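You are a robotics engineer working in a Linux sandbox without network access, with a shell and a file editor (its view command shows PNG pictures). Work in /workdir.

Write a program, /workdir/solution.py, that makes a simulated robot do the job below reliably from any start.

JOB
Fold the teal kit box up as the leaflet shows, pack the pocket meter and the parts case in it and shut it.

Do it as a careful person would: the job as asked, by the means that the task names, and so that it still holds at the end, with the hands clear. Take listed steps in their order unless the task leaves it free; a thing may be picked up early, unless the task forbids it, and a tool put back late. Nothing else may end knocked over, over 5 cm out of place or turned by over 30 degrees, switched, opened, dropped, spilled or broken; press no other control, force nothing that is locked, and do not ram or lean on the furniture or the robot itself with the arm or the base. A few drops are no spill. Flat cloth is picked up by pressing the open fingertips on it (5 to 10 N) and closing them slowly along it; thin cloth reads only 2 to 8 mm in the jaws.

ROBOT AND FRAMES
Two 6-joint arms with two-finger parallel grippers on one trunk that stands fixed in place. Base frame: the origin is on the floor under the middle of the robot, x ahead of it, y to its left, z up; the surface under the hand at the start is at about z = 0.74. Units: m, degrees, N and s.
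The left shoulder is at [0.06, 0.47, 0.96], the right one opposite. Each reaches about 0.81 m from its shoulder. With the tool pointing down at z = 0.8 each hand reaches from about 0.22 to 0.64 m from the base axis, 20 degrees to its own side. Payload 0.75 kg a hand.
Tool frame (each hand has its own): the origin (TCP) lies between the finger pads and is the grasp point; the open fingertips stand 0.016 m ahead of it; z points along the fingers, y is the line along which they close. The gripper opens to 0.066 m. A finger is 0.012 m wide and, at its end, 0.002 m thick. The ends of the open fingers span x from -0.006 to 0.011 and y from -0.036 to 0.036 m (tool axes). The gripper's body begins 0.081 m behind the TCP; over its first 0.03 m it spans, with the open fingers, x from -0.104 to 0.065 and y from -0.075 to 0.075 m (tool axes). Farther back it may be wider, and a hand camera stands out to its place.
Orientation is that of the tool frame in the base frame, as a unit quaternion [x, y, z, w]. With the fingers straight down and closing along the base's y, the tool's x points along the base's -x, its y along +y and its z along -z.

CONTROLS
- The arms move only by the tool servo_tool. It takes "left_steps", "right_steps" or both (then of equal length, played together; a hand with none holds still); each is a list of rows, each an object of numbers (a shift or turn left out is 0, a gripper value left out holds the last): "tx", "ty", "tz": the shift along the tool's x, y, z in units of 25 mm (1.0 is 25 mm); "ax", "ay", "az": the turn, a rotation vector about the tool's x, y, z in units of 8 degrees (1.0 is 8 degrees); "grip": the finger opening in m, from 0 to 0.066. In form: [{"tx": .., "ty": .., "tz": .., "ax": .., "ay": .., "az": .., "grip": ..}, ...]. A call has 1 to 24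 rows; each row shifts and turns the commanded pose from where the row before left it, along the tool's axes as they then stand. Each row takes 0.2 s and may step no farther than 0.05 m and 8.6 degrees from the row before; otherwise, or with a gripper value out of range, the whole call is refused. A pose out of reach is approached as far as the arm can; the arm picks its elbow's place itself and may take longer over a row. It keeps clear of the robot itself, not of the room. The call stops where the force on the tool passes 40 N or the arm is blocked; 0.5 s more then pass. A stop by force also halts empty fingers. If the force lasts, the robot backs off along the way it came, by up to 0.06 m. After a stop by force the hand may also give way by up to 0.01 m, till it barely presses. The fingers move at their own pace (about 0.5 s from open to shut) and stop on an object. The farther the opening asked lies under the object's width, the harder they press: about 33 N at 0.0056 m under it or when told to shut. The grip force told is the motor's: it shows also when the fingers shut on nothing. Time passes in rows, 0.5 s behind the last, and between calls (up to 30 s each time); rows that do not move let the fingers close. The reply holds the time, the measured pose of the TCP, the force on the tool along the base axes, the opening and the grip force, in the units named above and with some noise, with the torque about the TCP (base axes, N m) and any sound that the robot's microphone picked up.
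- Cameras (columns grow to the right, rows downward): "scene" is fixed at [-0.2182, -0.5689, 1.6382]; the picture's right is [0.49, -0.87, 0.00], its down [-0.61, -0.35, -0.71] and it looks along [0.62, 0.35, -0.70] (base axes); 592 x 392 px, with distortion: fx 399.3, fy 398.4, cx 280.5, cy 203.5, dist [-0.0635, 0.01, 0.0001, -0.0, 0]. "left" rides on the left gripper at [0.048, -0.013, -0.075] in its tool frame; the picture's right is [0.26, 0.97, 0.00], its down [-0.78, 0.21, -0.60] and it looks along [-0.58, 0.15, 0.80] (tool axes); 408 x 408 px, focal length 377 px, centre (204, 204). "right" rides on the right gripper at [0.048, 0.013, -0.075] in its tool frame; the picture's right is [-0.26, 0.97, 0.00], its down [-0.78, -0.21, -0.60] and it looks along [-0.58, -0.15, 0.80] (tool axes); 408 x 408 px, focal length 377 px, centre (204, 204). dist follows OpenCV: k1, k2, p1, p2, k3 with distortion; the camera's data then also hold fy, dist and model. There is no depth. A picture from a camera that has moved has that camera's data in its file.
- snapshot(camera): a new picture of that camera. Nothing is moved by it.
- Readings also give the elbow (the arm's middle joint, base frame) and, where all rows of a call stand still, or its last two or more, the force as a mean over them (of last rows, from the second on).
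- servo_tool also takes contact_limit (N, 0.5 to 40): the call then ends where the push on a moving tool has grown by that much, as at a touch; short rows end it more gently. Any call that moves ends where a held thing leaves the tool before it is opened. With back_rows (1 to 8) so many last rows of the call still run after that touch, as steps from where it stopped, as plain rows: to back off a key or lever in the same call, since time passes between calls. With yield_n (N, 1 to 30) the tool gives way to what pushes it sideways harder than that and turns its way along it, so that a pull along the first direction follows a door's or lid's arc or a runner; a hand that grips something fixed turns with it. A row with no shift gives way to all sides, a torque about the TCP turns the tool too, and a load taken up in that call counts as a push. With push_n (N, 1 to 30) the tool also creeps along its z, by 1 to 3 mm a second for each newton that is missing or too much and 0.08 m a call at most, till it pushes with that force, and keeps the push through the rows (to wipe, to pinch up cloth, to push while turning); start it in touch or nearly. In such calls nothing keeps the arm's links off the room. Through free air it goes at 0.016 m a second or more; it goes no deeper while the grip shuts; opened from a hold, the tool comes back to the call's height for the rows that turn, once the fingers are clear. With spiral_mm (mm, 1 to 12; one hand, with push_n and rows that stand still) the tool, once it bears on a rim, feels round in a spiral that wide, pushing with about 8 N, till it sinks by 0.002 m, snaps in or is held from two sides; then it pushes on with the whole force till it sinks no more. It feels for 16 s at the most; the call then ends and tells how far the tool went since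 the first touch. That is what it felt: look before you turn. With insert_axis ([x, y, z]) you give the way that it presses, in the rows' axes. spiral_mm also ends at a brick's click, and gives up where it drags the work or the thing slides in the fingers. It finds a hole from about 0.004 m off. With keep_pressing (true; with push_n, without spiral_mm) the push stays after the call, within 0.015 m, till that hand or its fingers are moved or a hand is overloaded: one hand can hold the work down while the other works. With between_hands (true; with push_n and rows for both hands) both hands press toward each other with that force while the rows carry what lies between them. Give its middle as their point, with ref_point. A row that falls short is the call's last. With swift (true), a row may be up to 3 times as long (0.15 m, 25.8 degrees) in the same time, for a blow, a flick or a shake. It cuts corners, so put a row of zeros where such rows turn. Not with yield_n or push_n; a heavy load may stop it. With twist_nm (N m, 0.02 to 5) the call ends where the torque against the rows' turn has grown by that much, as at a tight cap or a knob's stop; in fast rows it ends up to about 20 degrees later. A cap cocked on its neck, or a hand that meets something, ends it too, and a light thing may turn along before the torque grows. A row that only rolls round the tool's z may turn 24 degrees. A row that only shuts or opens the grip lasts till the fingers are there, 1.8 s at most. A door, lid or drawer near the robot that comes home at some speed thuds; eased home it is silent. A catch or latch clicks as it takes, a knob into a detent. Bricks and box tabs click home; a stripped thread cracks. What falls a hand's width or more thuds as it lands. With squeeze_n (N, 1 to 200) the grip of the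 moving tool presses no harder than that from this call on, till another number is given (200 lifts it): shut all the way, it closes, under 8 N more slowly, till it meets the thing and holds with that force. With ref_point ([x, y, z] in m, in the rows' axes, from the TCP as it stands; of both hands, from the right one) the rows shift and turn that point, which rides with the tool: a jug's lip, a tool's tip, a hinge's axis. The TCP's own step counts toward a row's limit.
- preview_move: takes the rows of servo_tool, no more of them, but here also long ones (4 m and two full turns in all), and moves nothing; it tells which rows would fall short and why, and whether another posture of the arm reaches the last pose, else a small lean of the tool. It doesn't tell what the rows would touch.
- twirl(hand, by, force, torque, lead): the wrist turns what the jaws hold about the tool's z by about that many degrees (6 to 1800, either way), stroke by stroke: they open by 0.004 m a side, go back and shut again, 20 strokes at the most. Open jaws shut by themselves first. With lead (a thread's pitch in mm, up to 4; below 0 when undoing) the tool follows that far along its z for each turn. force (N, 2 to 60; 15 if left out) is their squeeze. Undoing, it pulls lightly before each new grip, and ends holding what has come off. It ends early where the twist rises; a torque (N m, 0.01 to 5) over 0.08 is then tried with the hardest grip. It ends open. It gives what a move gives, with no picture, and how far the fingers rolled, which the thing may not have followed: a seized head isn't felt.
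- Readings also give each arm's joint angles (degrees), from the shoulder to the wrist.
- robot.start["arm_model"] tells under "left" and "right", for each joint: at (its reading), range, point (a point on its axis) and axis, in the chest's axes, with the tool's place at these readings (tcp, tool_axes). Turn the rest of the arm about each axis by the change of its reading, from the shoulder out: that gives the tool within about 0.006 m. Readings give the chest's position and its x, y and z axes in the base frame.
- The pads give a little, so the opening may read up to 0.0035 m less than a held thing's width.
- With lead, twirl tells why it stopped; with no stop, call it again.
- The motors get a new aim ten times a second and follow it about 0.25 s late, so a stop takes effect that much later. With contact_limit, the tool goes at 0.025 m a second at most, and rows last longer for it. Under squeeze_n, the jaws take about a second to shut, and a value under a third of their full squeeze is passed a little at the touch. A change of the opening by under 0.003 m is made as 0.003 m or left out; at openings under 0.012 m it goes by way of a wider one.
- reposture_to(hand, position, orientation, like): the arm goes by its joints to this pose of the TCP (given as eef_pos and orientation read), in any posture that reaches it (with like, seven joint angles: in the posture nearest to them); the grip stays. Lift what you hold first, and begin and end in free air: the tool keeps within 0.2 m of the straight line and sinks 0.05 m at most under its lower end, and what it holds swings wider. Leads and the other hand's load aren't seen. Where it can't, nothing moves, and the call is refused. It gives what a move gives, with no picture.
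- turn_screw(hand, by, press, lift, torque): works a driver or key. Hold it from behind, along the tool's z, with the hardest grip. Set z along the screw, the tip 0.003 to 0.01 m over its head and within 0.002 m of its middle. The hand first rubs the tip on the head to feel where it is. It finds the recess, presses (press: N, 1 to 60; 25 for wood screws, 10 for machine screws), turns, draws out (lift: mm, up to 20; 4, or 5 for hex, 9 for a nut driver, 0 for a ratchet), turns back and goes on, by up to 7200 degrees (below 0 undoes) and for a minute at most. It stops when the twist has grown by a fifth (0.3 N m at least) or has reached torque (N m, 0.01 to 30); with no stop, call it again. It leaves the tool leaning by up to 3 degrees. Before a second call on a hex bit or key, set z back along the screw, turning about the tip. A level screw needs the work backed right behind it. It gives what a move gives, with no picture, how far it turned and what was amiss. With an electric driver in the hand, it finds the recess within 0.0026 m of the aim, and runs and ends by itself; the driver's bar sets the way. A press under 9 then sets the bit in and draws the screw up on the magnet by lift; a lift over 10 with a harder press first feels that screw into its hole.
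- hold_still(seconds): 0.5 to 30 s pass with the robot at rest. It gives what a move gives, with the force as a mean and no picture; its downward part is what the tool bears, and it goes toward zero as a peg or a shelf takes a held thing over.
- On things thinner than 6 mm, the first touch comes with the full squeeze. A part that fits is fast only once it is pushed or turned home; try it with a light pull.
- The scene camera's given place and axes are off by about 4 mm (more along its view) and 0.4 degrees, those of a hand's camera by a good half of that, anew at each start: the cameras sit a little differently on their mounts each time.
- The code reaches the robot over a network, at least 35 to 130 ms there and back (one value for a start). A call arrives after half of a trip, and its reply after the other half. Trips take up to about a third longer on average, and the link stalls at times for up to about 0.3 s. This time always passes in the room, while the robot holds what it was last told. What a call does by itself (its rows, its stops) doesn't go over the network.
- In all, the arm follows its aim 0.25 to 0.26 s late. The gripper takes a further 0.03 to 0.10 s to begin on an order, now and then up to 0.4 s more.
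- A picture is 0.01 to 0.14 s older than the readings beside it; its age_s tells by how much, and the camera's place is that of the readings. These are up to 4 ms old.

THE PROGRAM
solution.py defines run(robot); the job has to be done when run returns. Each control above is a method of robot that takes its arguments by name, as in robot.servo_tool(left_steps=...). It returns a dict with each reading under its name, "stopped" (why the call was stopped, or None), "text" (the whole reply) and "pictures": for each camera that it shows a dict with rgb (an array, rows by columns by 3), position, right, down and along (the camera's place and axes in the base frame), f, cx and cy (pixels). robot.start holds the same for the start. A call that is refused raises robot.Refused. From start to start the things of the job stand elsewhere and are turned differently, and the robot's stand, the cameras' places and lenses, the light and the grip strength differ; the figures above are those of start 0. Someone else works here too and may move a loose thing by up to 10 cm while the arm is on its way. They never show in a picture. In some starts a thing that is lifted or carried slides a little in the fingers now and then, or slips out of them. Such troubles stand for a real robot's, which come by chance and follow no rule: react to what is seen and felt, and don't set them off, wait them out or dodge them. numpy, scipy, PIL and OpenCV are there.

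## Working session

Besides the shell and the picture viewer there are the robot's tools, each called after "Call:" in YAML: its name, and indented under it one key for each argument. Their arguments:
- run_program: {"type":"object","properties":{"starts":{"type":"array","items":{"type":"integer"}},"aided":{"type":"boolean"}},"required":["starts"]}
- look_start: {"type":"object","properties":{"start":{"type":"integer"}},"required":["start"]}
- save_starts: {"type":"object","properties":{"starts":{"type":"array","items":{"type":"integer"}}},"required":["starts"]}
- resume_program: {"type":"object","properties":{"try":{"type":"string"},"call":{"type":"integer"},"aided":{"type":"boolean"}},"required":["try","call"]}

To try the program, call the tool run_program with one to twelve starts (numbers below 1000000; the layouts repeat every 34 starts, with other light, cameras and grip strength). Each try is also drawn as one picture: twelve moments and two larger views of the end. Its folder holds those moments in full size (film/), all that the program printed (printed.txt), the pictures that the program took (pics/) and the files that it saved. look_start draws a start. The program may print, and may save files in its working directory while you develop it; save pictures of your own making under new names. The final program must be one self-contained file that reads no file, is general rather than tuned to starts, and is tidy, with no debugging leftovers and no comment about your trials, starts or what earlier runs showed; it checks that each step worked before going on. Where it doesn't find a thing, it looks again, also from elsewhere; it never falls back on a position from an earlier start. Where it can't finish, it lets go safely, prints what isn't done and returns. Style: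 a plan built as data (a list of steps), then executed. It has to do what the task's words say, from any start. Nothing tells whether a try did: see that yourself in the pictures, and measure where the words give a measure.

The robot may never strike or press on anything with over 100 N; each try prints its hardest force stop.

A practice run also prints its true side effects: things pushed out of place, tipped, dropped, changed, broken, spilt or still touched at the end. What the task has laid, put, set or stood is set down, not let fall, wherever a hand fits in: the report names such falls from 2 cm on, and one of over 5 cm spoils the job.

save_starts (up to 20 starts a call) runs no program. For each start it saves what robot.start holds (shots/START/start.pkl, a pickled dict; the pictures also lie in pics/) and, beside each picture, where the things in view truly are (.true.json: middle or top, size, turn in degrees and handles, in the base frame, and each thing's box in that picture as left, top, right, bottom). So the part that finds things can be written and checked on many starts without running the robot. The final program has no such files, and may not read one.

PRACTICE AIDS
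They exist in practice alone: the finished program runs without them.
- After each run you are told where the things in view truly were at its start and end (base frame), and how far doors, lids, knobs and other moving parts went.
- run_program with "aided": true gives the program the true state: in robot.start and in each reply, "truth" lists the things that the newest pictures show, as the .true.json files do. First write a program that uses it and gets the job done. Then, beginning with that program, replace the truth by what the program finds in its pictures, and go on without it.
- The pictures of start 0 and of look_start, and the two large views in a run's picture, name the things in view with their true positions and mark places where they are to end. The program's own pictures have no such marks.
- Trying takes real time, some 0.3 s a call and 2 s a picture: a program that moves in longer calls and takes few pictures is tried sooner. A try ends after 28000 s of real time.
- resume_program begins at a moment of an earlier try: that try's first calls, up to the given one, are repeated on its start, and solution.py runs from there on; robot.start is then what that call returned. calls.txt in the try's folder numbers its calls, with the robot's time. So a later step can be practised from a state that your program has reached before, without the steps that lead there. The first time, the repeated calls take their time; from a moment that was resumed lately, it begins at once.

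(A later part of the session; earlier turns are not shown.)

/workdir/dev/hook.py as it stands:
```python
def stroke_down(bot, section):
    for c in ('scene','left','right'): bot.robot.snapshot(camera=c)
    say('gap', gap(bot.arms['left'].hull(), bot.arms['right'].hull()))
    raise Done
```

```bash
cd /workdir; cat src/f_bot.py src/g_look.py
```

```text
# ---------------------------------------------------------------- moving
# The joints are soft: each command leads its joint by the sag, the friction and the wanted force.

SAG = np.array([0, -1.5, -0.95, -9.6, -4.3, -46])           # degrees per kg m
STIFFNESS = np.array([2.0, 4.3, 4.3, 0.4, 0.65, 0.15])      # N m per degree
FRICTION = np.array([0.18, 0.53, 0.55, 0.17, 0.31, 0.24])   # degrees
FRICTION_PER_LOAD = np.array([0, 0.5, 0, 0.3, 0, 0])
JOINT_STEP = np.array([3, 3, 4, 6, 5, 7])                   # degrees per row in free air
JOINT_LOW = np.array([-100, -70, 32, -160, 18, -168])
JOINT_HIGH = np.array([100, 68, 168, 160, 120, 168])
OPEN = 0.066
NO_FORCE = np.zeros(3)

# One row of a path: the fingers' ends, the tool's axes, the opening, a force and where in the tool it acts.
Way = namedtuple('Way', 'tip axes grip force at', defaults=(NO_FORCE, np.zeros(3)))


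def between(start, end, step=0.02):
    """Ways along a straight line, the start left out."""
    swivel = turn_of(start.axes.T @ end.axes)
    count = int(max(1, np.ceil(np.linalg.norm(end.tip - start.tip) / step - 1e-6), np.ceil(np.linalg.norm(swivel) / 5 - 1e-6)))
    return [end._replace(tip=start.tip + (end.tip - start.tip) * t, axes=start.axes @ turn(swivel * t))
            for t in np.arange(1, count + 1) / count]


def through(ways, step=0.02):
    return [ways[0]] + [way for start, end in zip(ways, ways[1:]) for way in between(start, end, step)]


def shifted(way, shift, **changes):
    return way._replace(tip=way.tip + shift, **changes)


def either_way_round(ways):
    """The same path with the fingers as given and swapped."""
    return [ways, [way._replace(axes=way.axes * (-1, -1, 1), at=way.at * (-1, -1, 1)) for way in ways]]


def on_corner(way):
    """The way that has the lowest corner of the fingers' ends where their middle was."""
    return shifted(way, way.axes[:, 0] * 0.005 * np.clip(way.axes[2, 0] * 8, -1, 1))


def gap_to_leaflet(balls):
    """Distance from the space behind the blank where the leaflet leans."""
    x, y, z, radius = balls.T
    return (np.maximum(0.535 + 0.33 * (z - TABLE) - x, abs(y) - 0.25) - radius).min()


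def strain(qs):
    """A cost for postures that are stretched or have a straight or much rolled wrist."""
    return max(0, 55 - qs[:, 2].min()) / 2e3 + max(0, 35 - qs[:, 4].min()) / 2e3 + abs(qs[:, 5]).max() / 4e4


class Arm:
    """One arm's readings, calibration and last commands."""

    def __init__(self, hand, reply):
        self.hand, self.error = hand, np.zeros(len(ERROR_SIGMA))
        self.q, self.width = read_joints(reply, hand), reply[hand + '_gripper_width']
        self.goal, self.grip = self.q, OPEN
        self.commanded = forward(hand, self.q)[:2]      # the pose that the next row starts from
        self.relaxed = None                 # command without the lead for friction
        self.bias = np.zeros((2, 6))        # further lead that was learnt for rising and falling joints
        self.hold, self.pressing = None, 0
        self.load = None                    # spheres in the tool frame that cover what is carried

    @property
    def tip(self):
        return true_tool(self.hand, self.q, self.error)[0]

    @property
    def way(self):
        return Way(*true_tool(self.hand, self.goal, self.error), self.grip)

    def hull(self, q=None, width=None):
        q = self.q if q is None else q
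        balls = hull(self.hand, q + self.error[:6], self.width if width is None else width)
        if self.load is None:
            return balls
        tip, axes = true_tool(self.hand, q, self.error)
        return np.r_[balls, np.c_[tip + self.load[:, :3] @ axes.T, self.load[:, 3]]]

    def joints(self, way):
        q = inverse(self.hand, way.tip - way.axes @ TIP - self.error[6:9], way.axes)
        if q is None:
            raise Trouble(f'a place is out of the {self.hand} arm\'s reach')
        return q - self.error[:6]

    def commands(self, qs, ways):
        """Poses to command so that the joints pass through qs with the ways' forces; and who moved last."""
        poses, reached, heading, travel = [], self.q, np.zeros(6), np.zeros(6)
        for q, way in zip(qs, ways):
            change = q - reached
            now = np.sign(change) * (abs(change) > 0.04) * (self.hold is None)
            travel = np.where(now * heading < 0, 0, travel) + abs(change * now)
            heading, reached = now, np.where(now != 0, q, reached)
            tcp, axes, joint_axes, points = forward(self.hand, q)
            sag = SAG * gravity(self.hand, q)
            load = sag + np.cross(joint_axes, tcp + axes @ (TIP + way.at) - points) @ way.force / STIFFNESS
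            friction = heading * (FRICTION + FRICTION_PER_LOAD * np.maximum(abs(load), abs(sag)))
            bias = np.select([heading > 0, heading < 0], self.bias, self.bias.mean(0))
            poses.append(forward(self.hand, q + load + friction + bias)[:2])
        self.relaxed = forward(self.hand, q + load + self.bias.mean(0))[:2]
        return poses, heading * (travel > 0.5)


class Mover:
    """Both arms, with what they must keep clear of."""

    def __init__(self, robot):
        self.robot = robot
        self.arms = {hand: Arm(hand, robot.start) for hand in HANDS}
        self.card = Card(np.r_[0.42, 0.02, 0, np.zeros(len(NAMES))])
        self.unsure = set(HANDS)            # hands whose last command is only estimated
        self.clicks = self.presses = 0      # heard and made since the front was rolled

    def read(self, reply):
        for hand, arm in self.arms.items():
            arm.q, arm.width = read_joints(reply, hand), reply[hand + '_gripper_width']
        self.clicks += sum(line.count('click') for line in reply['text'].split('\n') if line.startswith('heard'))

    def wait(self, seconds):
        self.read(self.robot.hold_still(seconds=seconds))

    def resync(self, hand):
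        """Give the arm a command that is known, where it stands."""
        arm = self.arms[hand]
        tcp, axes = forward(hand, arm.q + SAG * gravity(hand, arm.q))[:2]
        self.read(self.robot.reposture_to(hand=hand, position=tcp.tolist(),
                                          orientation=Rotation.from_matrix(axes).as_quat().tolist()))
        arm.commanded, arm.goal, arm.relaxed = (tcp, axes), arm.q, None

    def send(self, poses, grips, options):
        """Play commanded poses as rows, in as few calls as can be."""
        done, total = 0, len(next(iter(poses.values())))
        while done < total:
            rows, sources = {hand: [] for hand in poses}, []
            while done < total:
                moves = {hand: (poses[hand][done][0] - self.arms[hand].commanded[0],
                                turn_of(self.arms[hand].commanded[1].T @ poses[hand][done][1])) for hand in poses}
                parts = int(np.ceil(max(max(np.linalg.norm(shift) / 0.048, np.linalg.norm(swivel) / 8.4, 1e-3)
                                        for shift, swivel in moves.values())))
                if sources and len(sources) + parts > 24:
                    break
                for hand, (shift, swivel) in moves.items():
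                    for part in range(parts):
                        axes = self.arms[hand].commanded[1] @ turn(swivel * part / parts)
                        values = np.r_[shift @ axes / 0.025, swivel / 8] / parts
                        rows[hand].append(dict(zip(('tx', 'ty', 'tz', 'ax', 'ay', 'az'), values.tolist()),
                                               grip=float(np.clip(grips[hand][done], 0, OPEN))))
                    self.arms[hand].commanded = poses[hand][done]
                sources += [done] * parts
                done += 1
            reply = self.robot.servo_tool(**{hand + '_steps': steps for hand, steps in rows.items()}, **options)
            self.read(reply)
            if reply['stopped']:
                row = re.search(r'row (\d+)', reply['text'])
                for hand in poses:
                    arm = self.arms[hand]
                    arm.commanded = forward(hand, arm.q + SAG * gravity(hand, arm.q))[:2]
                self.unsure.update(poses)
                if 'left the tool' not in reply['stopped'] or not row:
                    raise Trouble('the move was stopped: ' + reply['stopped'])
                done = min(sources[int(row.group(1)) - 1] + 1, total - 1)

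    def play(self, paths, joints=None, learn=False, **options):
        """Move one or both hands along equally long paths."""
        joints = joints or {hand: [self.arms[hand].joints(way) for way in ways] for hand, ways in paths.items()}
        count = len(next(iter(paths.values())))
        poses, headings, grips = {}, {}, {}
        for hand, arm in self.arms.items():
            if hand in paths:
                poses[hand], headings[hand] = arm.commands(joints[hand], paths[hand])
                grips[hand] = [way.grip for way in paths[hand]]
                arm.goal, arm.grip = joints[hand][-1], grips[hand][-1]
            elif arm.relaxed is not None and not options:
                poses[hand], grips[hand], arm.relaxed = [arm.relaxed] * count, [arm.grip] * count, None
        self.send(poses, grips, options)
        for hand, heading in headings.items() if learn else ():
            arm = self.arms[hand]
            arm.bias += 0.6 * np.clip(arm.goal - arm.q, -1, 1) * np.array([heading > 0, heading < 0])

    def run(self, hand, ways, share=0.0, **options):
        """Move one hand along ways; the hand that holds the card leans against a share of their force."""
        ways = either_way_round(ways)[int(ways[0].axes[:, 1] @ self.arms[hand].way.axes[:, 1] < 0)]
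        paths, holder = {hand: ways}, self.arms[OTHER[hand]]
        if share and holder.hold:
            paths[holder.hand] = [holder.way._replace(force=-share * way.force * (1, 1, 0) - UP * holder.pressing) for way in ways]
        self.play(paths, **options)

    def move(self, hand, way, step=0.02, **options):
        self.run(hand, between(self.arms[hand].way, way, step), **options)

    def clearance(self, hand, qs, widths, card=False):
        """Least distance from the other arm, the stand, the leaflet, the joints' limits and, if asked, the card."""
        arm, other = self.arms[hand], self.arms[OTHER[hand]].hull()
        points = self.card.points(EDGE_PANEL[::3], EDGE_POINT[::3])
        raised = np.c_[points, np.full(len(points), 0.012)]
        least = np.inf
        for q, width in zip(qs, np.broadcast_to(widths, len(qs))):
            balls = arm.hull(q, width)
            least = min(least, gap(balls, other) - 0.008, gap_to_stand(balls) - 0.004, (gap_to_leaflet(balls) + 0.02) / 2,
                        np.minimum(q - JOINT_LOW, JOINT_HIGH - q).min() / 1000)
            if card:
                least = min(least, gap(balls, raised), (balls[:, 2] - balls[:, 3]).min() - TABLE - 0.025)
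        return least

    def choose(self, hand, options, card=False, cost=strain, thin=2, jump=100, first=0.0):
        """The path with the most room; of roomy ones the cheapest, with a bonus for coming first."""
        scored = []
        for rank, ways in enumerate(options):
            try:
                qs = np.array([self.arms[hand].joints(way) for way in ways])
            except Trouble:
                continue
            if len(qs) == 1 or abs(np.diff(qs, axis=0)).max() < jump:
                checked = [*range(0, len(qs) - 1, max(1, thin)), -1]
                room = self.clearance(hand, qs[checked], [ways[k].grip for k in checked], card)
                scored.append((min(room, 0.015) - cost(qs) - first * rank, room, ways))
        if not scored or max(room for _, room, _ in scored) < -0.02:
            raise Trouble(f'the {hand} hand has no room for a move')
        return max(scored, key=lambda entry: entry[0])[2]

    def route(self, hand, goal):
        """Joint angles through free air to a way, and their clearance beyond that of the two ends."""
        arm = self.arms[hand]
        ends = [arm.q, arm.joints(goal)]
        needed = min(0, self.clearance(hand, ends, [arm.width, goal.grip], True))
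        best = -np.inf, None
        for back, aside, up in ((0, 0, 0), (0, 0, 4), (5, 0, 3), (0, 0, 10), (1, 6, 4), (6, 0, 9), (2, 12, 6), (1, 6, 16), (4, 20, 10)):
            detour = np.array([-back, aside * SIDE[hand], up]) / 100
            try:
                stops = [arm.joints(shifted(way, detour)) for way in (arm.way, goal) if up]
            except Trouble:
                continue
            stops = [ends[0], *stops, ends[1]]
            qs = [q for a, b in zip(stops, stops[1:])
                  for q in np.linspace(a, b, int(max(abs(b - a) / JOINT_STEP)) + 2)[1:]]
            room = self.clearance(hand, qs, goal.grip, True) - needed
            if room > best[0] + 0.002:
                best = room, qs
            if room > -0.001:
                break
        return best

    def fly(self, hand, goal):
        """Go through free air; the other hand makes room if it holds nothing."""
        arm = self.arms[hand]
        self.release(hand)
        if hand in self.unsure:
            self.resync(hand)
            self.unsure.discard(hand)
        room, qs = self.route(hand, goal)
        if room < -0.004 and not self.arms[OTHER[hand]].hold and not np.array_equal(goal.tip, HOME[hand].tip):
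            self.home(OTHER[hand])
            room, qs = self.route(hand, goal)
        if room < -0.025:
            raise Trouble(f'the {hand} hand has no free way')
        self.play({hand: [goal] * len(qs)}, {hand: qs}, learn=True)

    def home(self, hand):
        if np.linalg.norm(self.arms[hand].tip - HOME[hand].tip) > 0.02:
            self.fly(hand, HOME[hand])

    def rise(self, hand, height=0.07):
        way = self.arms[hand].way
        self.run(hand, between(way, shifted(way, UP * 0.01), 0.005) + between(shifted(way, UP * 0.01), shifted(way, UP * height)))

    def approach(self, hand, ways, offset):
        """Come to the start of a path from a point beside it, with the fingers the better way round for all of it."""
        start = self.choose(hand, either_way_round(ways))[0]._replace(force=NO_FORCE)
        self.fly(hand, shifted(start, offset))
        self.move(hand, start, 0.012, learn=True)

    def press_on(self, hand, way, force):
        """Set the lowest corner of the fingers' ends on a point and bear down."""
        way = on_corner(way)
        self.fly(hand, shifted(way, UP * 0.07))
        self.move(hand, shifted(way, UP * 0.008), 0.008, learn=True)
        self.run(hand, [shifted(way, UP * z / 1000, force=-UP * force * share)
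                        for z, share in ((5, 0), (2, 0), (0, 0), (-0.7, 0.3), (-1.4, 0.6), (-2, 0.9))])
        if abs(self.arms[hand].tip[2] - way.tip[2]) > 0.008:
            raise Trouble(f'the {hand} hand has missed its place on the card')

    def release(self, hand):
        arm = self.arms[hand]
        if arm.hold:
            arm.hold = None
            self.rise(hand, 0.08)

    def withdraw(self):
        """After a stop: let go of the card, set down what is carried and draw both hands up."""
        for hand, arm in sorted(self.arms.items(), key=lambda pair: pair[1].hold is not None):
            arm.goal, arm.hold, arm.relaxed = arm.q, None, None
            if arm.tip[2] > TABLE + 0.16:
                continue
            try:
                way = arm.way._replace(grip=min(OPEN, arm.width + 0.015))
                back = shifted(way, -way.axes[:, 2] * 0.03)
                self.run(hand, [way] * 3 + through([way, back, shifted(back, UP * max(0.02, TABLE + 0.11 - back.tip[2]))], 0.01))
            except Trouble as trouble:
                print(f'the {hand} hand could not draw back: {trouble}')


HOME = {hand: Way(np.array([0.33, 0.33 * SIDE[hand], 0.92]), tool(-40 * SIDE[hand], 10), OPEN) for hand in HANDS}


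# ---------------------------------------------------------------- looking

# A hand camera's view: the point of the box frame, the heading and slant of the line of sight, and its length.
View = namedtuple('View', 'hand target heading slant distance')
CALIBRATION_VIEWS = [View('left', (0, 90, 0), -90, 10, 0.32), View('left', (-50, 90, 0), -130, 35, 0.25),
                     View('left', (50, 80, 0), -30, 35, 0.25), View('left', (0, 110, 0), -90, 45, 0.26),
                     View('left', (0, 60, 0), 120, 15, 0.28), View('left', (40, 100, 0), -60, 15, 0.23),
                     View('right', (0, -150, 0), 90, 10, 0.34), View('right', (-50, -130, 0), 130, 35, 0.25),
                     View('right', (60, -130, 0), 30, 35, 0.25), View('right', (0, -120, 0), 90, 45, 0.28),
                     View('right', (0, -240, 0), -120, 15, 0.28), View('right', (40, -250, 0), 60, 20, 0.24)]


class Worker(Mover):
    """The arms together with what their cameras have seen."""

    def __init__(self, robot):
        super().__init__(robot)
        self.items = {}                 # name: x, y and yaw
        self.calibrated = False
        self.seen = set()               # the looks taken since anything was last touched
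        self.mounts = {hand: Picture(robot.start['pictures'][hand], hand, arm.q).mount for hand, arm in self.arms.items()}

    def snapshot(self, hand=None):
        """A picture of a hand's camera at rest, or of the scene camera."""
        data = self.robot.snapshot(camera=hand or 'scene')['pictures'][hand or 'scene']
        if hand is None:
            return Picture(data)
        eye, axes = camera_of(data)
        axes = axes @ self.mounts[hand].axes.T
        picture = Picture(data, hand, inverse(hand, eye - axes @ (self.mounts[hand].eye + TIP), axes))
        picture.camera = picture.placed(self.arms[hand].error)
        return picture

    def view(self, hand, target, heading, slant, distance, unlike=()):
        """A picture of a point along a line of sight, from the nearest posture or one unlike earlier ones."""
        arm, mount = self.arms[hand], self.mounts[hand]
        sight = rot_z(heading) @ rot_y(-slant) @ -UP
        in_tool = aim(mount.axes @ (0, -0.05, 1), np.array([0, 1.0, 0]))
        options = []
        for spin in range(0, 360, 20):
            axes = aim(sight, rot_z(heading)[:, 1]) @ rot_z(spin) @ in_tool.T
            options.append([Way(target - sight * distance - axes @ mount.eye, axes, OPEN)])

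        def cost(qs):
            if len(unlike):
                return -min(np.linalg.norm(qs[0] - q) for q in unlike) / 2e4
            return max(abs(qs[0] - arm.q) / JOINT_STEP) / 3e3 + strain(qs)

        self.fly(hand, self.choose(hand, options, True, cost)[0])
        return self.snapshot(hand)

    def card_view(self, view, unlike=()):
        target = self.card.at(*view.target)
        if not self.calibrated:
            target[0] = np.clip(target[0], 0.33, 0.5)
        return self.view(view.hand, target, self.card.yaw + view.heading, view.slant, view.distance, unlike)

    def find_card(self, pictures, shapes=({},), yaw_span=30):
        """Search for the card's silhouette in any of some shapes (angles of creases); tell how well it fits."""
        card, _ = max((search_card(self.card.bent(angles), pictures, 0.24, yaw_span, 0.016) for angles in shapes),
                      key=lambda entry: entry[1])
        self.card, share = search_card(card, pictures, 0.02, 6, 0.004)
        return share

    def survey(self):
        """Find the flat blank and calibrate both hands on it."""
        for hand in HANDS:
            self.home(hand)
        pictures = [self.snapshot()]
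        if self.find_card(pictures, yaw_span=60) < 0.6:
            for hand in HANDS:
                pictures.append(self.view(hand, np.array([0.42, 0.08 * SIDE[hand], TABLE]), -60 * SIDE[hand], 20, 0.42))
                self.home(hand)
            self.find_card(pictures, yaw_span=60)
        views, shifts = [], {hand: [] for hand in HANDS}
        for view in CALIBRATION_VIEWS:
            self.home(OTHER[view.hand])
            try:
                picture = self.card_view(view, [picture.q for picture, _ in views if picture.hand == view.hand])
            except Trouble:
                continue
            shifts[view.hand].append(picture.mount_shift(self.arms[view.hand].width))
            matches = register(picture, self.card)
            if matches:
                views.append((picture, matches))
        while all(sum(picture.hand == hand for picture, _ in views) >= 4 for hand in HANDS):
            card, errors, misfits = calibrate(views, self.card, {hand: np.median(shifts[hand], axis=0) for hand in HANDS})
            if misfits.max() < 1:
                if all(max(abs(error[:9] / ERROR_SIGMA[:9])) < 4.5 for error in errors.values()):
                    self.card, self.calibrated = card, True
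                    for hand, arm in self.arms.items():
                        arm.error = errors[hand]
                return
            del views[misfits.argmax()]

    def look(self, view, scans=()):
        """Update the card's state from a view; where it is not made out, search for it and look from elsewhere."""
        if not self.arms[OTHER[view.hand]].hold:
            self.home(OTHER[view.hand])
        best = Sighting(self.card, 0)
        shapes = [{}] + (scans[0][::len(scans[0]) // 8 + 1] if scans else [])
        for heading, slant, farther in ((0, 0, 0), (30, 5, 0.03), (-30, 5, 0.03), (0, -15, 0.06)):
            try:
                picture = self.card_view(view._replace(heading=view.heading + heading, slant=view.slant + slant,
                                                       distance=view.distance + farther))
            except Trouble:
                continue
            for search in (False, True):
                if search:
                    self.find_card([picture, self.snapshot()], shapes)
                best = max(best, track(picture, self.arms[view.hand].error, self.card, scans), key=lambda s: s.share)
                if best.share > 0.62:
                    self.card = best.card
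                if best.share > 0.79:
                    return
        if best.share < 0.62:
            raise Trouble('the box cannot be made out')

    def look_for(self, name):
        """Find an item: where it was last, where the scene camera shows its colour, then all over the bench."""
        def places():
            if name in self.items:
                yield self.items[name][:2]
            for pose, _ in item_blobs(self.snapshot(), name)[:2]:
                yield pose[:2]
            usual = 1 if name == 'pocket meter' else -1
            yield from (np.array([x, y * usual]) for y in (0.35, 0.12, 0.55, -0.12, -0.35) for x in (0.34, 0.52))

        for place in places():
            for distance in (0.3, 0.26):
                hand = 'left' if place[1] > 0 else 'right'
                try:
                    self.home(OTHER[hand])
                    reach = place - shoulder(hand)[:2]
                    picture = self.view(hand, np.r_[place, TABLE], np.degrees(np.arctan2(reach[1], reach[0])),
                                        np.interp(np.linalg.norm(reach), [0.35, 0.6], [5, 25]), distance)
                except Trouble:
                    break
                pose, blobs = fit_item(picture, name), item_blobs(picture, name)
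                if pose is not None:
                    self.items[name] = pose
                    return
                if not blobs:
                    break
                place = blobs[0][0][:2]
        raise Trouble(f'the {name} is nowhere to be seen')
```

```bash
cd /workdir; cat src/i_pack.py src/j_plan.py dev/debug.py; cat s o res mk mont
```

```text
# ---------------------------------------------------------------- handling the items

GRIP_HEIGHT = 0.0055
LANE = np.mgrid[0.27:0.441:0.017, -0.53:0.421:0.019].reshape(2, -1).T       # where the hands work low down


def carry(bot, name, pose, floor, height):
    """Take an item by its long sides, bring it to an x, y and yaw at some height and set it down on a floor."""
    start = bot.items[name]
    hand = 'left' if start[1] > 0 else 'right'
    if pose[1] * SIDE[hand] < -0.15:
        hand = OTHER[hand]
    arm, options = bot.arms[hand], []
    for tilt in (0, 15, -15, 28, -28):
        for half_turn in (-180, 0, 180):
            options += either_way_round([Way(np.r_[start[:2], TABLE + GRIP_HEIGHT], tool(start[2] + 90, tilt), OPEN),
                                         Way(np.r_[pose[:2], TABLE + GRIP_HEIGHT + floor], tool(pose[2] + 90 + half_turn, tilt), 0.046)])
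    take, put = bot.choose(hand, options, thin=1, jump=200, first=0.0002)
    bot.fly(hand, shifted(take, UP * 0.07))
    for lower in (0.028, 0):
        if not lies_at(bot.snapshot(hand), name, start):
            raise Trouble(f'the {name} is no longer where it was seen')
        bot.move(hand, shifted(take, UP * lower), 0.007, learn=True)
    take = take._replace(grip=put.grip)
    bot.run(hand, [take] * 4)
    try:
        outline = item_points(name, start)[:16]
        arm.load = np.c_[(outline - take.tip) @ take.axes, np.full(16, 0.004)]
        for move in (lambda: bot.move(hand, shifted(take, UP * height)), lambda: bot.fly(hand, shifted(put, UP * (height - floor))),
                     lambda: bot.move(hand, shifted(put, UP * 0.007), 0.008, learn=True)):
            if not 0.047 < arm.width < 0.056:
                raise Trouble(f'the {name} is not in the fingers')
            move()
        bot.move(hand, shifted(put, UP * -0.0005), 0.004)
    finally:
        arm.load = None
    bot.items[name] = np.array(pose)
    bot.run(hand, [put._replace(grip=0.058)] * 3)
    bot.rise(hand, height + 0.02)


def swept(card, poses):
    """Points of the table that the card passes over on its way through poses."""
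    points = []
    for pose in poses:
        for card in sweep(card, pose, 0.03):
            points += [card.points(EDGE_PANEL[::2], EDGE_POINT[::2]), card.points(FACE_PANEL[::3], FACE_POINT[::3])]
    return np.concatenate(points)[:, :2]


def room_of(name, pose, tree):
    return tree.query(item_points(name, pose)[:16, :2])[0].min()


def keep_out(bot, poses, lane):
    return cKDTree(np.r_[swept(bot.card, poses), LANE[:len(LANE) * lane]])


def in_the_way(bot, name, poses, lane):
    return 0 if room_of(name, bot.items[name], keep_out(bot, poses, lane)) > 0.02 else 3


def park(bot, name, poses, lane):
    """Put an item on a bare spot of the bench that the blank and the hands do not need."""
    side = np.sign(bot.items[name][1])
    hand = 'left' if side > 0 else 'right'
    bot.home(OTHER[hand])
    picture = bot.view(hand, np.array([0.44, 0.39 * side, TABLE]), -10 * side, 12, 0.4)
    bare = ((np.hypot(picture.green, picture.blue) < 0.14) & (picture.clear > 0)).astype(np.float32)
    now, later = keep_out(bot, poses, lane), keep_out(bot, PLACES, True)
    own, other = (cKDTree(item_points(n, bot.items[n])[:16, :2]) for n in sorted(ITEMS, key=lambda n: n != name))

    def merit(pose):
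        points = np.concatenate([item_points(name, pose, margin)[:16] for margin in (-0.015, 0.008)])
        free = (sample(bare, picture.project(points), 0) > 0.5) | (own.query(points[:, :2])[0] < 0.035)
        return (3 * min(room_of(name, pose, now), 0.032) + min(room_of(name, pose, later), 0.035) + 0.1 * free.mean()
                + 3 * min(room_of(name, pose, other), 0.03) - 0.02 * np.hypot(pose[0] - 0.45, pose[1] - 0.35 * side)
                - (gap_to_leaflet(np.c_[points, np.full(len(points), 0.04)]) < 0))

    spots = [(x, y * side, yaw) for x in np.arange(0.28, 0.545, 0.02) for y in np.arange(0.3, 0.55, 0.015) for yaw in (0, 90)]
    carry(bot, name, max(spots, key=merit), 0, 0.045)


def place_in_box(bot, name):
    """An item's x and y in the box frame, and its turn from lying lengthwise."""
    pose = bot.items[name]
    return np.r_[(np.r_[pose[:2], TABLE] - bot.card.centre) @ bot.card.axes[:, :2] * 1000, (pose[2] - bot.card.yaw) % 180 - 90]


def off_berth(bot, name, y):
    return max(abs(place_in_box(bot, name) - (0, y, 0)) / (20, 7, 8))


def pack(bot, name, y):
    carry(bot, name, (*bot.card.at(0, y)[:2], bot.card.yaw + 90), 0.003, 0.075)


# ---------------------------------------------------------------- the plan
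# A step: what to look at, how far its goal is missed (up to 1 is good), the action and how often to try it,
# where the blank has to lie for that and which hand holds it down.

Step = namedtuple('Step', 'text look miss act tries place hold', defaults=(4, None, None))
NEAR_PLACE, FAR_PLACE, LAST_PLACE = PLACES = [(0.396, 0.1, 0), (0.358, 0.1, 0), (0.372, 0.02, 0)]
BERTHS = {'pocket meter': 28, 'parts case': -39}                # Y in the box


def does(function, *arguments):
    return lambda bot: function(bot, *arguments)


def seeing(view, *scans):
    return does(Worker.look, view, scans)


def scan(name, low, high, step=5):
    return [{name: angle} for angle in np.arange(low, high + 1, step)]


def at_least(measure, least, slack):
    """A goal that is met at least, and will do up to slack under it."""
    return lambda bot: 1 + (least - measure(bot.card)) / slack


def bent(name, least, slack):
    return at_least(lambda card: card[name], least, slack)


def off_place(bot, pose):
    return max(abs(bot.card.state[:3] - pose) / (0.01, 0.02, 3))


SEEING_ITEM = {name: does(Worker.look_for, name) for name in ITEMS}


def clearing_steps(poses, lane):
    return [Step(f'put the {name} out of the way', SEEING_ITEM[name],
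                 does(in_the_way, name, poses, lane), does(park, name, poses, lane)) for name in ITEMS]


def placing_step(place):
    return Step('slide the blank within reach', seeing(View('left', (0, 30, 0), -90, 20, 0.36)),
                does(off_place, place), does(drag, place), 6)


def side_steps(side, place):
    name, hold = side_name(side), Hold('right', (-20 * side, -15, 3), 85 + 7 * side, 45, 0, 20)
    look = seeing(View('left', (side * 100, 70, 10), -90 - side * 100, 30 - 5 * side, 0.26),
                  scan(name, 0, 110), *(scan(ear_name(side, end), -40, 20) for end in (FRONT, BACK)))
    return [Step(f'prise up the {name}', look, bent(name, 9, 2), does(prise_side, side), 8, place, hold),
            Step(f'raise the {name}', look, bent(name, 83.5, 3), does(raise_side, side), 4, place, hold)]


def ear_steps(hold, view, end):
    look = seeing(view, *(scan(ear_name(side, end), -42, 120, 6) for side in (FAR, NEAR)))
    return [Step(f'fold in the {ear_name(side, end)}', look, bent(ear_name(side, end), 85, 4),
                 does(fold_ear, view.hand, side, end), 4, LAST_PLACE, hold) for side in (FAR, NEAR)]


def front_steps():
    held = LAST_PLACE, BASE_HOLD
    look = seeing(View('left', (0, 120, 15), -30, 35, 0.28),
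                  [{'front wall': wall, 'wall top': roll / 2, 'inner wall': roll / 2}
                   for wall in (0, 3, 6, 10, 15, 20, 30, 40, 50, 60, 70, 80, 90) for roll in (0, 8, 16, 30, 50, 70, 90, 120, 150, 180)])
    return [Step('prise up the front', look, at_least(lambda card: edge_height(card, 'inner wall', 189), 8, 2), prise_front, 8, *held),
            Step('roll the front over the ears', look, at_least(front_roll, 160, 5), roll_front, 4, *held),
            Step('lock the front', look, lambda bot: 0 if bot.presses and bot.clicks >= 2 else 3, lock_front, 6)]


def lid_scan(slopes):
    return [{'back wall': slope * share, 'lid': slope * (1 - share)} for slope in slopes for share in (0.1, 0.4, 0.7, 1)]


def lid_steps():
    held = LAST_PLACE, Hold('left', (0, 28, 3), -90, 12, OPEN, 12)
    edge = seeing(View('right', (0, -250, 20), 90, 35, 0.33), lid_scan((0, 2, 4, 7, 10, 15, 20, 27, 35, 42, 50, 60)))
    whole = seeing(View('right', (0, -215, 65), 90, 20, 0.3), lid_scan(range(0, 60, 5)),
                   *(scan(wing_name(side), -20, 110) for side in (FAR, NEAR)), scan('flap', -30, 110))
    return [Step('prise up the lid', edge, at_least(lambda card: edge_height(card, 'flap', -339), 8, 2), prise_lid, 8, *held),
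            Step('raise the lid', whole, at_least(lambda card: edge_height(card, 'lid', -299), 85, 20), raise_lid, 4, *held),
            *(Step(f'fold in the {wing_name(side)}', whole, bent(wing_name(side), 84, 4), does(fold_wing, side), 4, *held)
              for side in (FAR, NEAR)),
            Step('fold in the flap', whole, bent('flap', 77, 4), fold_flap, 4, *held)]


def packing_step(name, y):
    def look(bot):
        bot.look(View('left', (0, 0, 20), -70, 20, 0.34))
        bot.look_for(name)

    return Step(f'pack the {name}', look, does(off_berth, name, y), does(pack, name, y), 6)


def shutting_step():
    look = seeing(View('right', (0, -70, 50), 35, 30, 0.4),
                  [{'back wall': wall, 'lid': lid} for wall in (0, 10, 20, 35, 50, 60, 70, 80, 90) for lid in range(0, 91, 10)])
    shut = at_least(lambda card: min(card['back wall'] + card['lid'] - 90, card['back wall'] + 3), 86, 2)
    return Step('shut the lid', look, shut, shut_lid, 5)


PLAN = [Step('find the blank', Worker.survey, lambda bot: 3 * (not bot.calibrated), lambda bot: None, 2),
        *(Step(f'find the {name}', SEEING_ITEM[name], lambda bot: 0, None, 2) for name in reversed(ITEMS)),
        *clearing_steps([NEAR_PLACE], False),
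        placing_step(NEAR_PLACE),
        *clearing_steps(PLACES, True),
        *side_steps(NEAR, NEAR_PLACE),
        placing_step(FAR_PLACE),
        *side_steps(FAR, FAR_PLACE),
        placing_step(LAST_PLACE),
        *ear_steps(Hold('right', (0, -200, 3), 60, 15, OPEN, 10), View('left', (0, 100, 20), -90, 25, 0.3), FRONT),
        *ear_steps(Hold('left', (0, 165, 3), -60, 15, OPEN, 10), View('right', (0, -100, 20), 90, 25, 0.3), BACK),
        *front_steps(),
        *lid_steps(),
        *(packing_step(name, y) for name, y in BERTHS.items()),
        shutting_step()]


def perform(bot, step):
    """Look, and slide, pin or act, until the step's goal is seen; tell whether it was."""
    tries, leeway = 0, 2.5
    for _ in range(step.tries + 7):
        try:
            if step.look not in bot.seen:
                step.look(bot)
                bot.seen.add(step.look)
            miss = step.miss(bot)
            if miss <= 1 or tries == step.tries:
                return miss <= 2
            bot.seen.clear()
            if step.place and off_place(bot, step.place) > leeway:
                drag(bot, step.place)
            elif not pinned(bot, step.hold):
                pin(bot, step.hold)
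            else:
                tries += 1
                step.act(bot)
        except (Trouble, bot.robot.Refused) as trouble:
            print(f'{step.text}: {trouble}')
            bot.seen.clear()
            bot.withdraw()
            leeway = 1.2
    return False


def run(robot):
    bot = Worker(robot)
    for index, step in enumerate(PLAN):
        if not perform(bot, step):
            print('Not done:', '; '.join(step.text for step in PLAN[index:]))
            break
    else:
        print('The box is folded, packed and shut.')
    for hand in HANDS:
        try:
            bot.release(hand)
            bot.home(hand)
        except (Trouble, robot.Refused) as trouble:
            print(f'the {hand} hand stays where it is: {trouble}')


# ================================================================ DEV LAYER
import pickle, os, sys, time, traceback, builtins
np.set_printoptions(precision=3, suppress=True, linewidth=200)
OUT = open('out.txt', 'w'); VERB = open('verb.txt', 'w'); LOOKS = []; STATES = []; G = {}
OPT = eval(open('/workdir/dev/opt.txt').read()) if os.path.exists('/workdir/dev/opt.txt') else {}
def say(*a): builtins.print(*a, file=OUT, flush=True); builtins.print(*a, file=VERB, flush=True)
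def print(*a): say('   !!', ' '.join(map(str, a))[:130])
TN = {'far side': 'left side', 'near side': 'right side', 'far wing': 'left lid wing', 'near wing': 'right lid wing', 'flap': 'lid flap'}
for s_, t_ in (('far', 'left'), ('near', 'right')):
    for e_ in ('front', 'back'): TN[f'{s_} {e_} ear'] = f'{t_} {e_} ear'
SHORT = {n: ''.join(w[0] for w in n.split()) for n in NAMES[1:] if not n.startswith('tab')}; SHORT.update({'lid': 'lid', 'flap': 'fl', 'far wing': 'fwg', 'near wing': 'nwg'})
fm = lambda v, k=1000, d=1: '[%s]' % ' '.join('%.*f' % (d, x) for x in np.asarray(v, float) * k)
class Proxy:
    def __init__(s, robot):
        s.r = robot; s.start = robot.start; s.Refused = robot.Refused; s.n = 0; s.truth = {}; s.fresh = set(); s.t = robot.start['t']; s.note(robot.start)
    def note(s, r):
        s.t = r.get('t', s.t)
        if 'truth' in r: s.fresh = set()
        for t in r.get('truth', []): n = t['name'].replace('teal kit box ', ''); s.truth[n] = t; s.fresh.add(n)
        if 'left_eef_pos' in r: s.last = r
        extra = [l for l in r['text'].split('\n') if not l.startswith(('left_', 'right_', 'chest', 't:', 'taken')) and 'joints allow' not in l and 'stops so far' not in l]
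        if extra and s.n: say('   >>', f'#{s.n}', ' / '.join(extra)[:150])
    def __getattr__(s, name):
        f = getattr(s.r, name)
        def call(**kw):
            r = f(**kw); s.n += 1; s.note(r)
            if name == 'snapshot': s.data = r['pictures'][kw['camera']]
            return r
        return call
    def angles(s): return {n: s.truth[TN.get(n, n)]['now'] for n in SHORT if TN.get(n, n) in s.fresh}
    def box(s):
        t = s.truth.get('teal kit box')
        return None if t is None else np.r_[t['centre'][:2], (t['yaw'] + 360) % 360 - 180]
def compare(bot):
    p = bot.robot; b = p.box(); a = p.angles(); c = bot.card
    o = 'pose %s %.1f' % (fm(c.state[:2], d=0), c.yaw)
    if b is not None: o += ' err %s %.1f' % (fm(c.state[:2] - b[:2]), c.yaw - b[2])
    return o + ' ' + ' '.join('%s=%.0f' % (SHORT[n], c[n]) + ('/%.0f' % a[n] if n in a and abs(a[n] - c[n]) > 1.5 else '' if n in a else '?') for n in SHORT if abs(c[n]) > 2.5 or abs(a.get(n, 0)) > 2.5)
_play = Mover.play
def play(self, paths, *a, **kw):
    try: _play(self, paths, *a, **kw)
    finally:
        p = self.robot; caller = [f.name for f in traceback.extract_stack()[:-1] if f.name not in ('run', 'play', '<lambda>', 'wrapped')][-2:]
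        for h, ways in paths.items():
            arm = self.arms[h]; B = self.card.axes
            builtins.print(f'#{p.n} {p.t:.0f}s {"/".join(caller)} {h[0]} tip', fm((arm.tip - self.card.centre) @ B), 'err', fm((arm.tip - ways[-1].tip) @ B), 'F', fm(np.array(p.last[h + '_contact_force']) @ B, 1, 0),
                           'w%.1f' % (arm.width * 1000), 'q', fm(arm.q, 1, 0), '|', p.box(), ' '.join('%s=%.0f' % (SHORT[n], v) for n, v in p.angles().items() if abs(v) > 1.5), file=VERB, flush=True)
Mover.play = play
_track = track
def track(picture, error, card, scans):
    t = time.process_time(); s = _track(picture, error, card, scans); p = G['bot'].robot
    LOOKS.append(dict(kind='track', n=p.n, step=G['step'], data=p.data, hand=picture.hand, q=picture.q, error=error, card=card.state, scans=scans, result=s.card.state, box=p.box(), angles=p.angles()))
    G['seen'] = '#%d %.2f' % (p.n, s.share)
    if not s.share > 0.79: say('   poor track', G['seen'])
    return s
_look = Worker.look
def look(self, view, scans=()): _look(self, view, scans); say('   look', G.get('seen', ''), compare(self))
_snapshot = Worker.snapshot
def snapshot(self, hand=None):
    pic = _snapshot(self, hand); p = self.robot
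    LOOKS.append(dict(kind='snap', n=p.n, step=G['step'], data=p.data, hand=hand, q=pic.q, error=hand and self.arms[hand].error, card=self.card.state, box=p.box(), angles=p.angles(), truth=dict(p.truth)))
    return pic
Worker.snapshot = snapshot
_calibrate = calibrate
def calibrate(views, card, mounts):
    r = _calibrate(views, card, mounts); say('   calibrate', len(views), fm(r[2], 1)); return r
_survey = Worker.survey
def survey(self):
    _survey(self); say('   survey', compare(self))
    for h, arm in self.arms.items(): say('     ', h, fm(arm.error[:6], 1), fm(arm.error[6:12]), fm(arm.error[12:], 1))
_look_for = Worker.look_for
def look_for(self, name):
    _look_for(self, name); t = self.robot.truth.get(name); e = self.items[name]
    say('   found', name, f'#{self.robot.n}', fm(e[:2], d=0), '%.0f' % e[2], *(() if t is None else ('err', fm(e[:2] - t['centre'][:2]), '%.0f' % ((e[2] - t['yaw'] + 90) % 180 - 90), 'z', t['centre'][2], 'tilt', t.get('tilt'))))
def swap(f):
    for old, new in ((_look, look), (_look_for, look_for), (_survey, survey)):
        if f is old: return new
        for cell in getattr(f, '__closure__', None) or ():
            if cell.cell_contents is old: cell.cell_contents = new
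    return f
Worker.look, Worker.look_for, Worker.survey = look, look_for, survey
_fly = Mover.route
def route(self, hand, goal):
    r = _fly(self, hand, goal)
    if r[0] < -0.004: builtins.print('   tight route', hand, round(r[0] * 1000), file=VERB)
    return r
Mover.route = route
def state(bot): return dict(arms={h: dict(vars(a), hold=a.hold and tuple(a.hold)) for h, a in bot.arms.items()}, card=bot.card.state, items=dict(bot.items), clicks=bot.clicks, presses=bot.presses, unsure=set(bot.unsure), calibrated=bot.calibrated, mounts={h: tuple(m) for h, m in bot.mounts.items()})
def mark(bot, what):
    STATES.append(pickle.dumps(dict(index=G['index'], n=bot.robot.n, t=bot.robot.t, what=what, truth=bot.robot.truth, **state(bot))))
class Done(BaseException): pass
_perform = perform
def perform(bot, step):
    G['index'] = i = PLAN.index(step); G['step'] = step.text; G['bot'] = bot
    if i < G.get('from', 0): return True
    if i > OPT.get('until', 99): raise Done
    if G.pop('load', None):
        st = G['st']; bot.card = Card(st['card']); bot.items = st['items']; bot.clicks = st['clicks']; bot.presses = st.get('presses', 0); bot.unsure = st['unsure']; bot.calibrated = st['calibrated']; bot.mounts = {h: Camera(*m) for h, m in st['mounts'].items()}
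        for h, a in bot.arms.items(): vars(a).update(st['arms'][h]); a.hold = a.hold and Hold(*a.hold)
        bot.robot.n = st['n']; bot.robot.truth = {**st['truth'], **bot.robot.truth}
    say(f'{i} #{bot.robot.n} {bot.robot.t:.0f}s {step.text}'); mark(bot, 'start')
    def act(bot): say(f'   act #{bot.robot.n}'); mark(bot, 'act'); step.act(bot)
    return _perform(bot, step._replace(look=swap(step.look), act=act))
exec(open('/workdir/dev/hook.py').read() if OPT.get('hook') else '')
_run = run
def run(robot):
    if robot.start['t'] > 0:
        k = int(os.getcwd().split('start')[-1]); G['st'] = st = pickle.load(open(f'/workdir/dev/resume{k}.pkl', 'rb')); G['from'] = OPT.get('from', st['index']); G['load'] = True
        global Picture
        _init = Worker.__init__
        def init(self, robot): Mover.__init__(self, robot); self.seen = set()
        Worker.__init__ = init
    p = Proxy(robot); t = time.time()
    try: _run(p)
    except Done: pass
    except Exception: say(traceback.format_exc())
    finally:
        say(f'end #{p.n} {p.t:.0f}s real {time.time() - t:.0f}s cpu {time.process_time():.0f}s')
        pickle.dump(LOOKS, open('looks.pkl', 'wb')); pickle.dump(STATES, open('states.pkl', 'wb'))
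#!/bin/bash
# s [run] : short summary of each start: repeated acts, troubles, end
d=$(ls -d /workdir/runs/*_start* | sort | tail -1); n=${1:-$(basename $d | cut -d_ -f1)}
for x in /workdir/runs/${n}_start${2:-*}; do echo "== $(basename $x)"; python3 - $x/out.txt <<'P'
import sys,re
steps=[];rep=[]
for l in open(sys.argv[1]):
    l=l.rstrip()
    if re.match(r'\d+ #',l): steps.append([l.split()[0],0])
    elif l.startswith('   act'): steps[-1][1]+=1
    elif l.startswith(('   !!','   >>','end','Trace')) or 'Error' in l or 'poor' in l: rep.append(f'  [{steps[-1][0]}] '+l.strip()[:135])
print('  acts',' '.join(f'{a}:{b}' for a,b in steps if b>1)); print('\n'.join(rep))
P
done; date
#!/bin/bash
# o [run-number] [start] : out.txt of the latest (or given) runs
d=$(ls -d /workdir/runs/*_start* | sort | tail -1); n=${1:-$(basename $d | cut -d_ -f1)}
for x in /workdir/runs/${n}_start${2:-*}; do echo "== $x"; cut -c1-190 $x/out.txt; done; date
#!/usr/bin/env python3
# res RUN_startK CALL : prepare resuming at that call
import sys,pickle
d='/workdir/runs/'+sys.argv[1]
st=[s for s in map(pickle.loads,pickle.load(open(d+'/states.pkl','rb'))) if s['n']==int(sys.argv[2])][-1]
pickle.dump(st,open('/workdir/dev/resume%s.pkl'%d.split('start')[-1],'wb')); print(st['index'],st['what'],st['t'])
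#!/bin/bash
# mk [clean]: build solution.py, with the debug layer unless clean
cd /workdir; cat src/[a-j]_*.py > solution.py
[ "$1" = clean ] || cat dev/debug.py >> solution.py
python3 -c "import ast;ast.parse(open('solution.py').read())"; wc -l solution.py
#!/usr/bin/env python3
# mont [run] pattern... : tile pictures of a run into view/a.png
import sys,glob,os,cv2,numpy as np
args=sys.argv[1:]; scale=1.0; cols=3
while args and args[0].startswith('-'):
    if args[0]=='-s': scale=float(args[1])
    if args[0]=='-c': cols=int(args[1])
    args=args[2:]
d=sorted(glob.glob('/workdir/runs/*_start*'))[-1]
if args and '_start' in args[0]: d='/workdir/runs/'+args[0]; args=args[1:]
fs=[f for a in (args or ['pics/*.png']) for f in sorted(glob.glob(d+'/'+a))]
ims=[]
for f in fs:
    im=cv2.resize(cv2.imread(f),None,fx=scale,fy=scale,interpolation=cv2.INTER_CUBIC if scale>1 else cv2.INTER_AREA); cv2.putText(im,os.path.basename(f)[:-4],(4,14),0,0.45,(0,255,255),1); ims.append(im)
H=max(i.shape[0] for i in ims); W=max(i.shape[1] for i in ims); cols=min(cols,len(ims)); rows=-(-len(ims)//cols)
o=np.zeros((H*rows,W*cols,3),np.uint8)
for k,i in enumerate(ims): o[k//cols*H:k//cols*H+i.shape[0],k%cols*W:k%cols*W+i.shape[1]]=i
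cv2.imwrite('/workdir/view/a.png',o); print(len(ims),o.shape)
```

```bash
cd /workdir; for k in 8 11 12 5 14 9 10 13; do echo "=== $k"; awk '/^18 #/,/^21 #/' runs/060_start$k/out.txt | cut -c1-200 | head -16; done
```

```text
=== 8
18 #259 730s prise up the front
   look #263 0.91 pose [376 18] 1.3 err [5.0 -1.8] -0.7 fs=88 ffe=89 fbe=91? ns=88 nfe=92 nbe=89
   look #270 0.92 pose [376 17] 1.4 err [4.2 -2.7] -0.6 fs=89/88 ffe=89 fbe=91 ns=87 nfe=91 nbe=89
   act #270
   look #278 0.95 pose [375 16] 0.4 err [3.1 -3.3] -0.6 fw=11 fs=89 ffe=89 fbe=91 ns=87 nfe=91 nbe=89
19 #278 773s roll the front over the ears
   act #278
   look #290 0.97 pose [380 12] 0.1 err [6.3 -5.2] -0.9 fw=90 wt=79/70 iw=98/109 fs=90 ffe=89 fbe=91 ns=88/89 nfe=91 nbe=89
20 #290 806s lock the front
   act #291
   look #299 0.96 pose [379 16] 0.1 err [5.5 -1.6] -0.9 fw=54/52 wt=57/50 iw=55/64 fs=88 ffe=89 fbe=91? ns=87 nfe=91 nbe=90
   act #299
   !! lock the front: the inner wall has not gone down over the ears
   look #322 0.92 pose [376 15] 1.7 err [4.9 -3.1] -1.3 fw=52 wt=58/47 iw=56/68 fs=85 ffe=89 fbe=90? ns=87 nfe=91/87 nbe=91/90
   act #322
   !! lock the front: the inner wall has not gone down over the ears
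=== 11
18 #279 788s prise up the front
   look #283 0.96 pose [370 22] -0.5 err [-0.5 -0.4] -0.5 fs=87 ffe=90 fbe=91? ns=87 nfe=91 nbe=91
   look #290 0.94 pose [371 20] -0.3 err [-0.2 -0.7] -0.3 fs=88 ffe=90 fbe=91 ns=86 nfe=91 nbe=91
   act #290
   look #298 0.94 pose [370 19] -0.7 err [-1.3 -1.1] -0.7 fw=10 fs=88 ffe=90 fbe=91 ns=86 nfe=91 nbe=91
19 #298 833s roll the front over the ears
   act #298
   look #310 0.98 pose [373 15] -1.3 err [1.4 -2.8] -0.3 fw=90 wt=80/70 iw=98/109 fs=89 ffe=90 fbe=91 ns=88 nfe=91 nbe=91
20 #310 865s lock the front
   act #311
   look #319 0.96 pose [371 17] -1.1 err [-0.7 -1.0] -0.1 fw=52 wt=56/49 iw=56/64 fs=88 ffe=90 fbe=91? ns=87 nfe=91 nbe=91
   act #319
   >> #327 stopped in row 19 (left hand): the force on the tool passed its limit at 40 N (the readings are from after the stop); the commanded pose is now the me
   !! lock the front: the move was stopped: stopped in row 19 (left hand): the force on the tool passed its limit at 40 N (the readings 
   look #335 0.96 pose [370 13] -1.3 err [0.0 -1.3] -0.3 fw=51 wt=58/49 iw=53/61 fs=86/84 ffe=90 fbe=91? ns=87 nfe=91 nbe=91
   act #335
=== 12
18 #230 697s prise up the front
   look #234 0.95 pose [373 20] -0.7 err [1.9 -0.7] 0.3 fs=88 ffe=90 fbe=90? ns=89 nfe=91 nbe=91
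   look #241 0.94 pose [373 20] -0.5 err [2.4 -0.7] 0.5 fs=89/88 ffe=90 fbe=90 ns=88 nfe=90 nbe=91
   act #241
   look #249 0.94 pose [373 19] -1.0 err [1.8 -0.7] 0.0 fw=11 fs=89 ffe=90 fbe=90 ns=87 nfe=90 nbe=91
19 #249 740s roll the front over the ears
   act #249
   look #261 0.99 pose [376 16] -1.8 err [3.3 -2.3] 0.2 fw=89 wt=79/70 iw=98/109 fs=90 ffe=90 fbe=90 ns=89 nfe=90 nbe=92
20 #261 772s lock the front
   act #262
   look #270 0.95 pose [375 18] -1.9 err [2.3 -0.8] 0.1 fw=53 wt=57/49 iw=55/64 fs=89 ffe=90 fbe=90? ns=89 nfe=90 nbe=92
   act #270
   >> #278 stopped in row 18 (left hand): the force on the tool passed its limit at 40 N (the readings are from after the stop); the commanded pose is now the me
   !! lock the front: the move was stopped: stopped in row 18 (left hand): the force on the tool passed its limit at 40 N (the readings 
   look #286 0.96 pose [372 12] -2.3 err [4.0 -1.7] -0.3 fw=51 wt=60/49 iw=52/62 fs=87/84 ffe=90 fbe=90? ns=89/86 nfe=90 nbe=92/87
   act #286
=== 5
18 #234 653s prise up the front
   look #238 0.98 pose [372 22] 0.5 err [-2.0 1.9] 0.5 fs=88 ffe=90 fbe=91? ns=86 nfe=92 nbe=91
   look #245 0.94 pose [372 22] 0.6 err [-1.8 2.6] 0.6 fs=88 ffe=90 fbe=91 ns=86 nfe=91 nbe=91
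   act #245
   look #253 0.98 pose [372 20] -0.0 err [-2.0 2.2] -0.0 fw=10 fs=88 ffe=90 fbe=91 ns=86 nfe=91 nbe=91
19 #253 696s roll the front over the ears
   act #253
   >> #261 heard: click, click
   look #265 0.99 pose [376 16] -0.7 err [-0.2 0.9] 0.3 fw=89 wt=81 iw=98 fs=89 ffe=90 fbe=91 ns=88 nfe=91/90 nbe=91
20 #265 729s lock the front
   act #266
   look #274 0.99 pose [376 16] -0.7 err [-0.4 0.1] 0.3 fw=89 wt=91/88 iw=90 fs=89 ffe=90 fbe=91? ns=89 nfe=91/90 nbe=92/91
21 #274 749s prise up the lid
=== 14
18 #250 721s prise up the front
   look #254 0.91 pose [370 18] -0.3 err [1.6 -5.6] -0.3 fs=88 ffe=90 fbe=91? ns=90 nfe=92 nbe=91
   look #261 0.90 pose [370 18] -0.1 err [1.6 -5.3] -1.1 fs=89/87 ffe=90 fbe=91 ns=88 nfe=91 nbe=91
   act #261
   look #269 0.92 pose [368 16] -0.7 err [0.3 -4.9] -0.7 fw=11 fs=89/87 ffe=89 fbe=91 ns=87 nfe=91 nbe=91
19 #269 764s roll the front over the ears
   act #269
   >> #274 stopped in row 3 (left hand): the held thing left the tool; the commanded pose is now the measured one
   >> #278 heard: click, click
   look #283 0.99 pose [372 12] -0.5 err [3.4 -8.3] -0.5 fw=90 wt=81 iw=98 fs=90/89 ffe=89 fbe=91 ns=88/90 nfe=91 nbe=91
20 #283 799s lock the front
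   act #284
   look #293 0.95 pose [372 13] -0.4 err [2.6 -8.2] -0.4 fw=89 wt=91 iw=90 fs=90 ffe=89 fbe=92? ns=89 nfe=91 nbe=93
21 #293 820s prise up the lid
=== 9
18 #267 759s prise up the front
   look #271 0.93 pose [369 25] -0.4 err [1.9 3.6] 0.6 fs=88 ffe=90 fbe=91? ns=89 nfe=91 nbe=91
   look #278 0.93 pose [370 25] -0.2 err [2.2 2.9] 0.8 fs=90/87 ffe=91 fbe=91 ns=87 nfe=90 nbe=91
   act #278
   look #286 0.91 pose [369 24] -0.7 err [1.7 3.6] 0.3 fw=10 wt=2 fs=89 ffe=90 fbe=91/90 ns=87 nfe=90 nbe=91
19 #286 801s roll the front over the ears
   act #286
   >> #291 stopped in row 3 (left hand): the held thing left the tool; the commanded pose is now the measured one
   >> #298 heard: click, click
   look #303 0.98 pose [372 18] -1.3 err [4.2 0.5] 0.7 fw=90 wt=81 iw=98 fs=90 ffe=90 fbe=91/89 ns=88/90 nfe=90 nbe=91
20 #303 843s lock the front
   act #304
   look #313 0.97 pose [370 19] -1.3 err [3.1 1.6] 0.7 fw=89 wt=92/89 iw=90 fs=90 ffe=90 fbe=91? ns=89 nfe=90 nbe=92/91
21 #313 864s prise up the lid
=== 10
18 #248 751s prise up the front
   look #252 0.91 pose [370 22] -0.5 err [-2.0 -2.3] -0.5 fs=88 ffe=90 fbe=90? ns=89 nfe=91 nbe=91
   look #259 0.91 pose [372 23] -0.2 err [-1.0 -2.0] -0.2 fs=89/87 ffe=90 fbe=90/89 ns=87 nfe=90 nbe=91
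   act #259
   look #267 0.91 pose [370 21] -1.2 err [-2.7 -1.9] -0.2 fw=10 fs=89/87 ffe=90 fbe=91/89 ns=87 nfe=90 nbe=91
19 #267 796s roll the front over the ears
   act #267
   >> #275 heard: click, click
   look #279 0.96 pose [372 17] -2.1 err [-2.5 -3.8] -0.1 fw=89 wt=81 iw=98 fs=89 ffe=90 fbe=91/88 ns=88 nfe=90 nbe=93/91
20 #279 828s lock the front
   act #280
   look #288 0.98 pose [373 16] -1.9 err [-0.9 -4.0] 0.1 fw=89 wt=91/88 iw=90 fs=89 ffe=90 fbe=91? ns=88 nfe=90 nbe=94/91
21 #288 850s prise up the lid
=== 13
18 #218 634s prise up the front
   look #222 0.96 pose [365 20] -0.2 err [-0.1 -4.0] -0.2 fs=88 ffe=90 fbe=90? ns=88 nfe=91 nbe=91
   look #229 0.93 pose [366 20] -0.1 err [1.0 -4.2] -0.1 fs=89/88 ffe=89 fbe=90 ns=86 nfe=91 nbe=91
   act #229
   look #237 0.94 pose [365 19] -0.6 err [-0.8 -3.5] -0.6 fw=3 fs=89 ffe=90 fbe=90 ns=86 nfe=91 nbe=91
   act #237
   look #245 0.94 pose [365 19] -0.8 err [-0.6 -3.4] 0.2 fw=11 fs=89 ffe=89 fbe=90 ns=86 nfe=91 nbe=91
19 #245 692s roll the front over the ears
   act #245
   >> #253 heard: click, click
   look #257 0.99 pose [370 15] -1.5 err [1.6 -5.7] -0.5 fw=90 wt=82 iw=98 fs=90 ffe=89 fbe=90 ns=87/89 nfe=91 nbe=91
20 #257 725s lock the front
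   act #258
   look #266 0.97 pose [369 14] -1.4 err [0.5 -5.8] -0.4 fw=89 wt=91/88 iw=90 fs=89 ffe=89 fbe=91? ns=88 nfe=91 nbe=92/90
21 #266 745s prise up the lid
```

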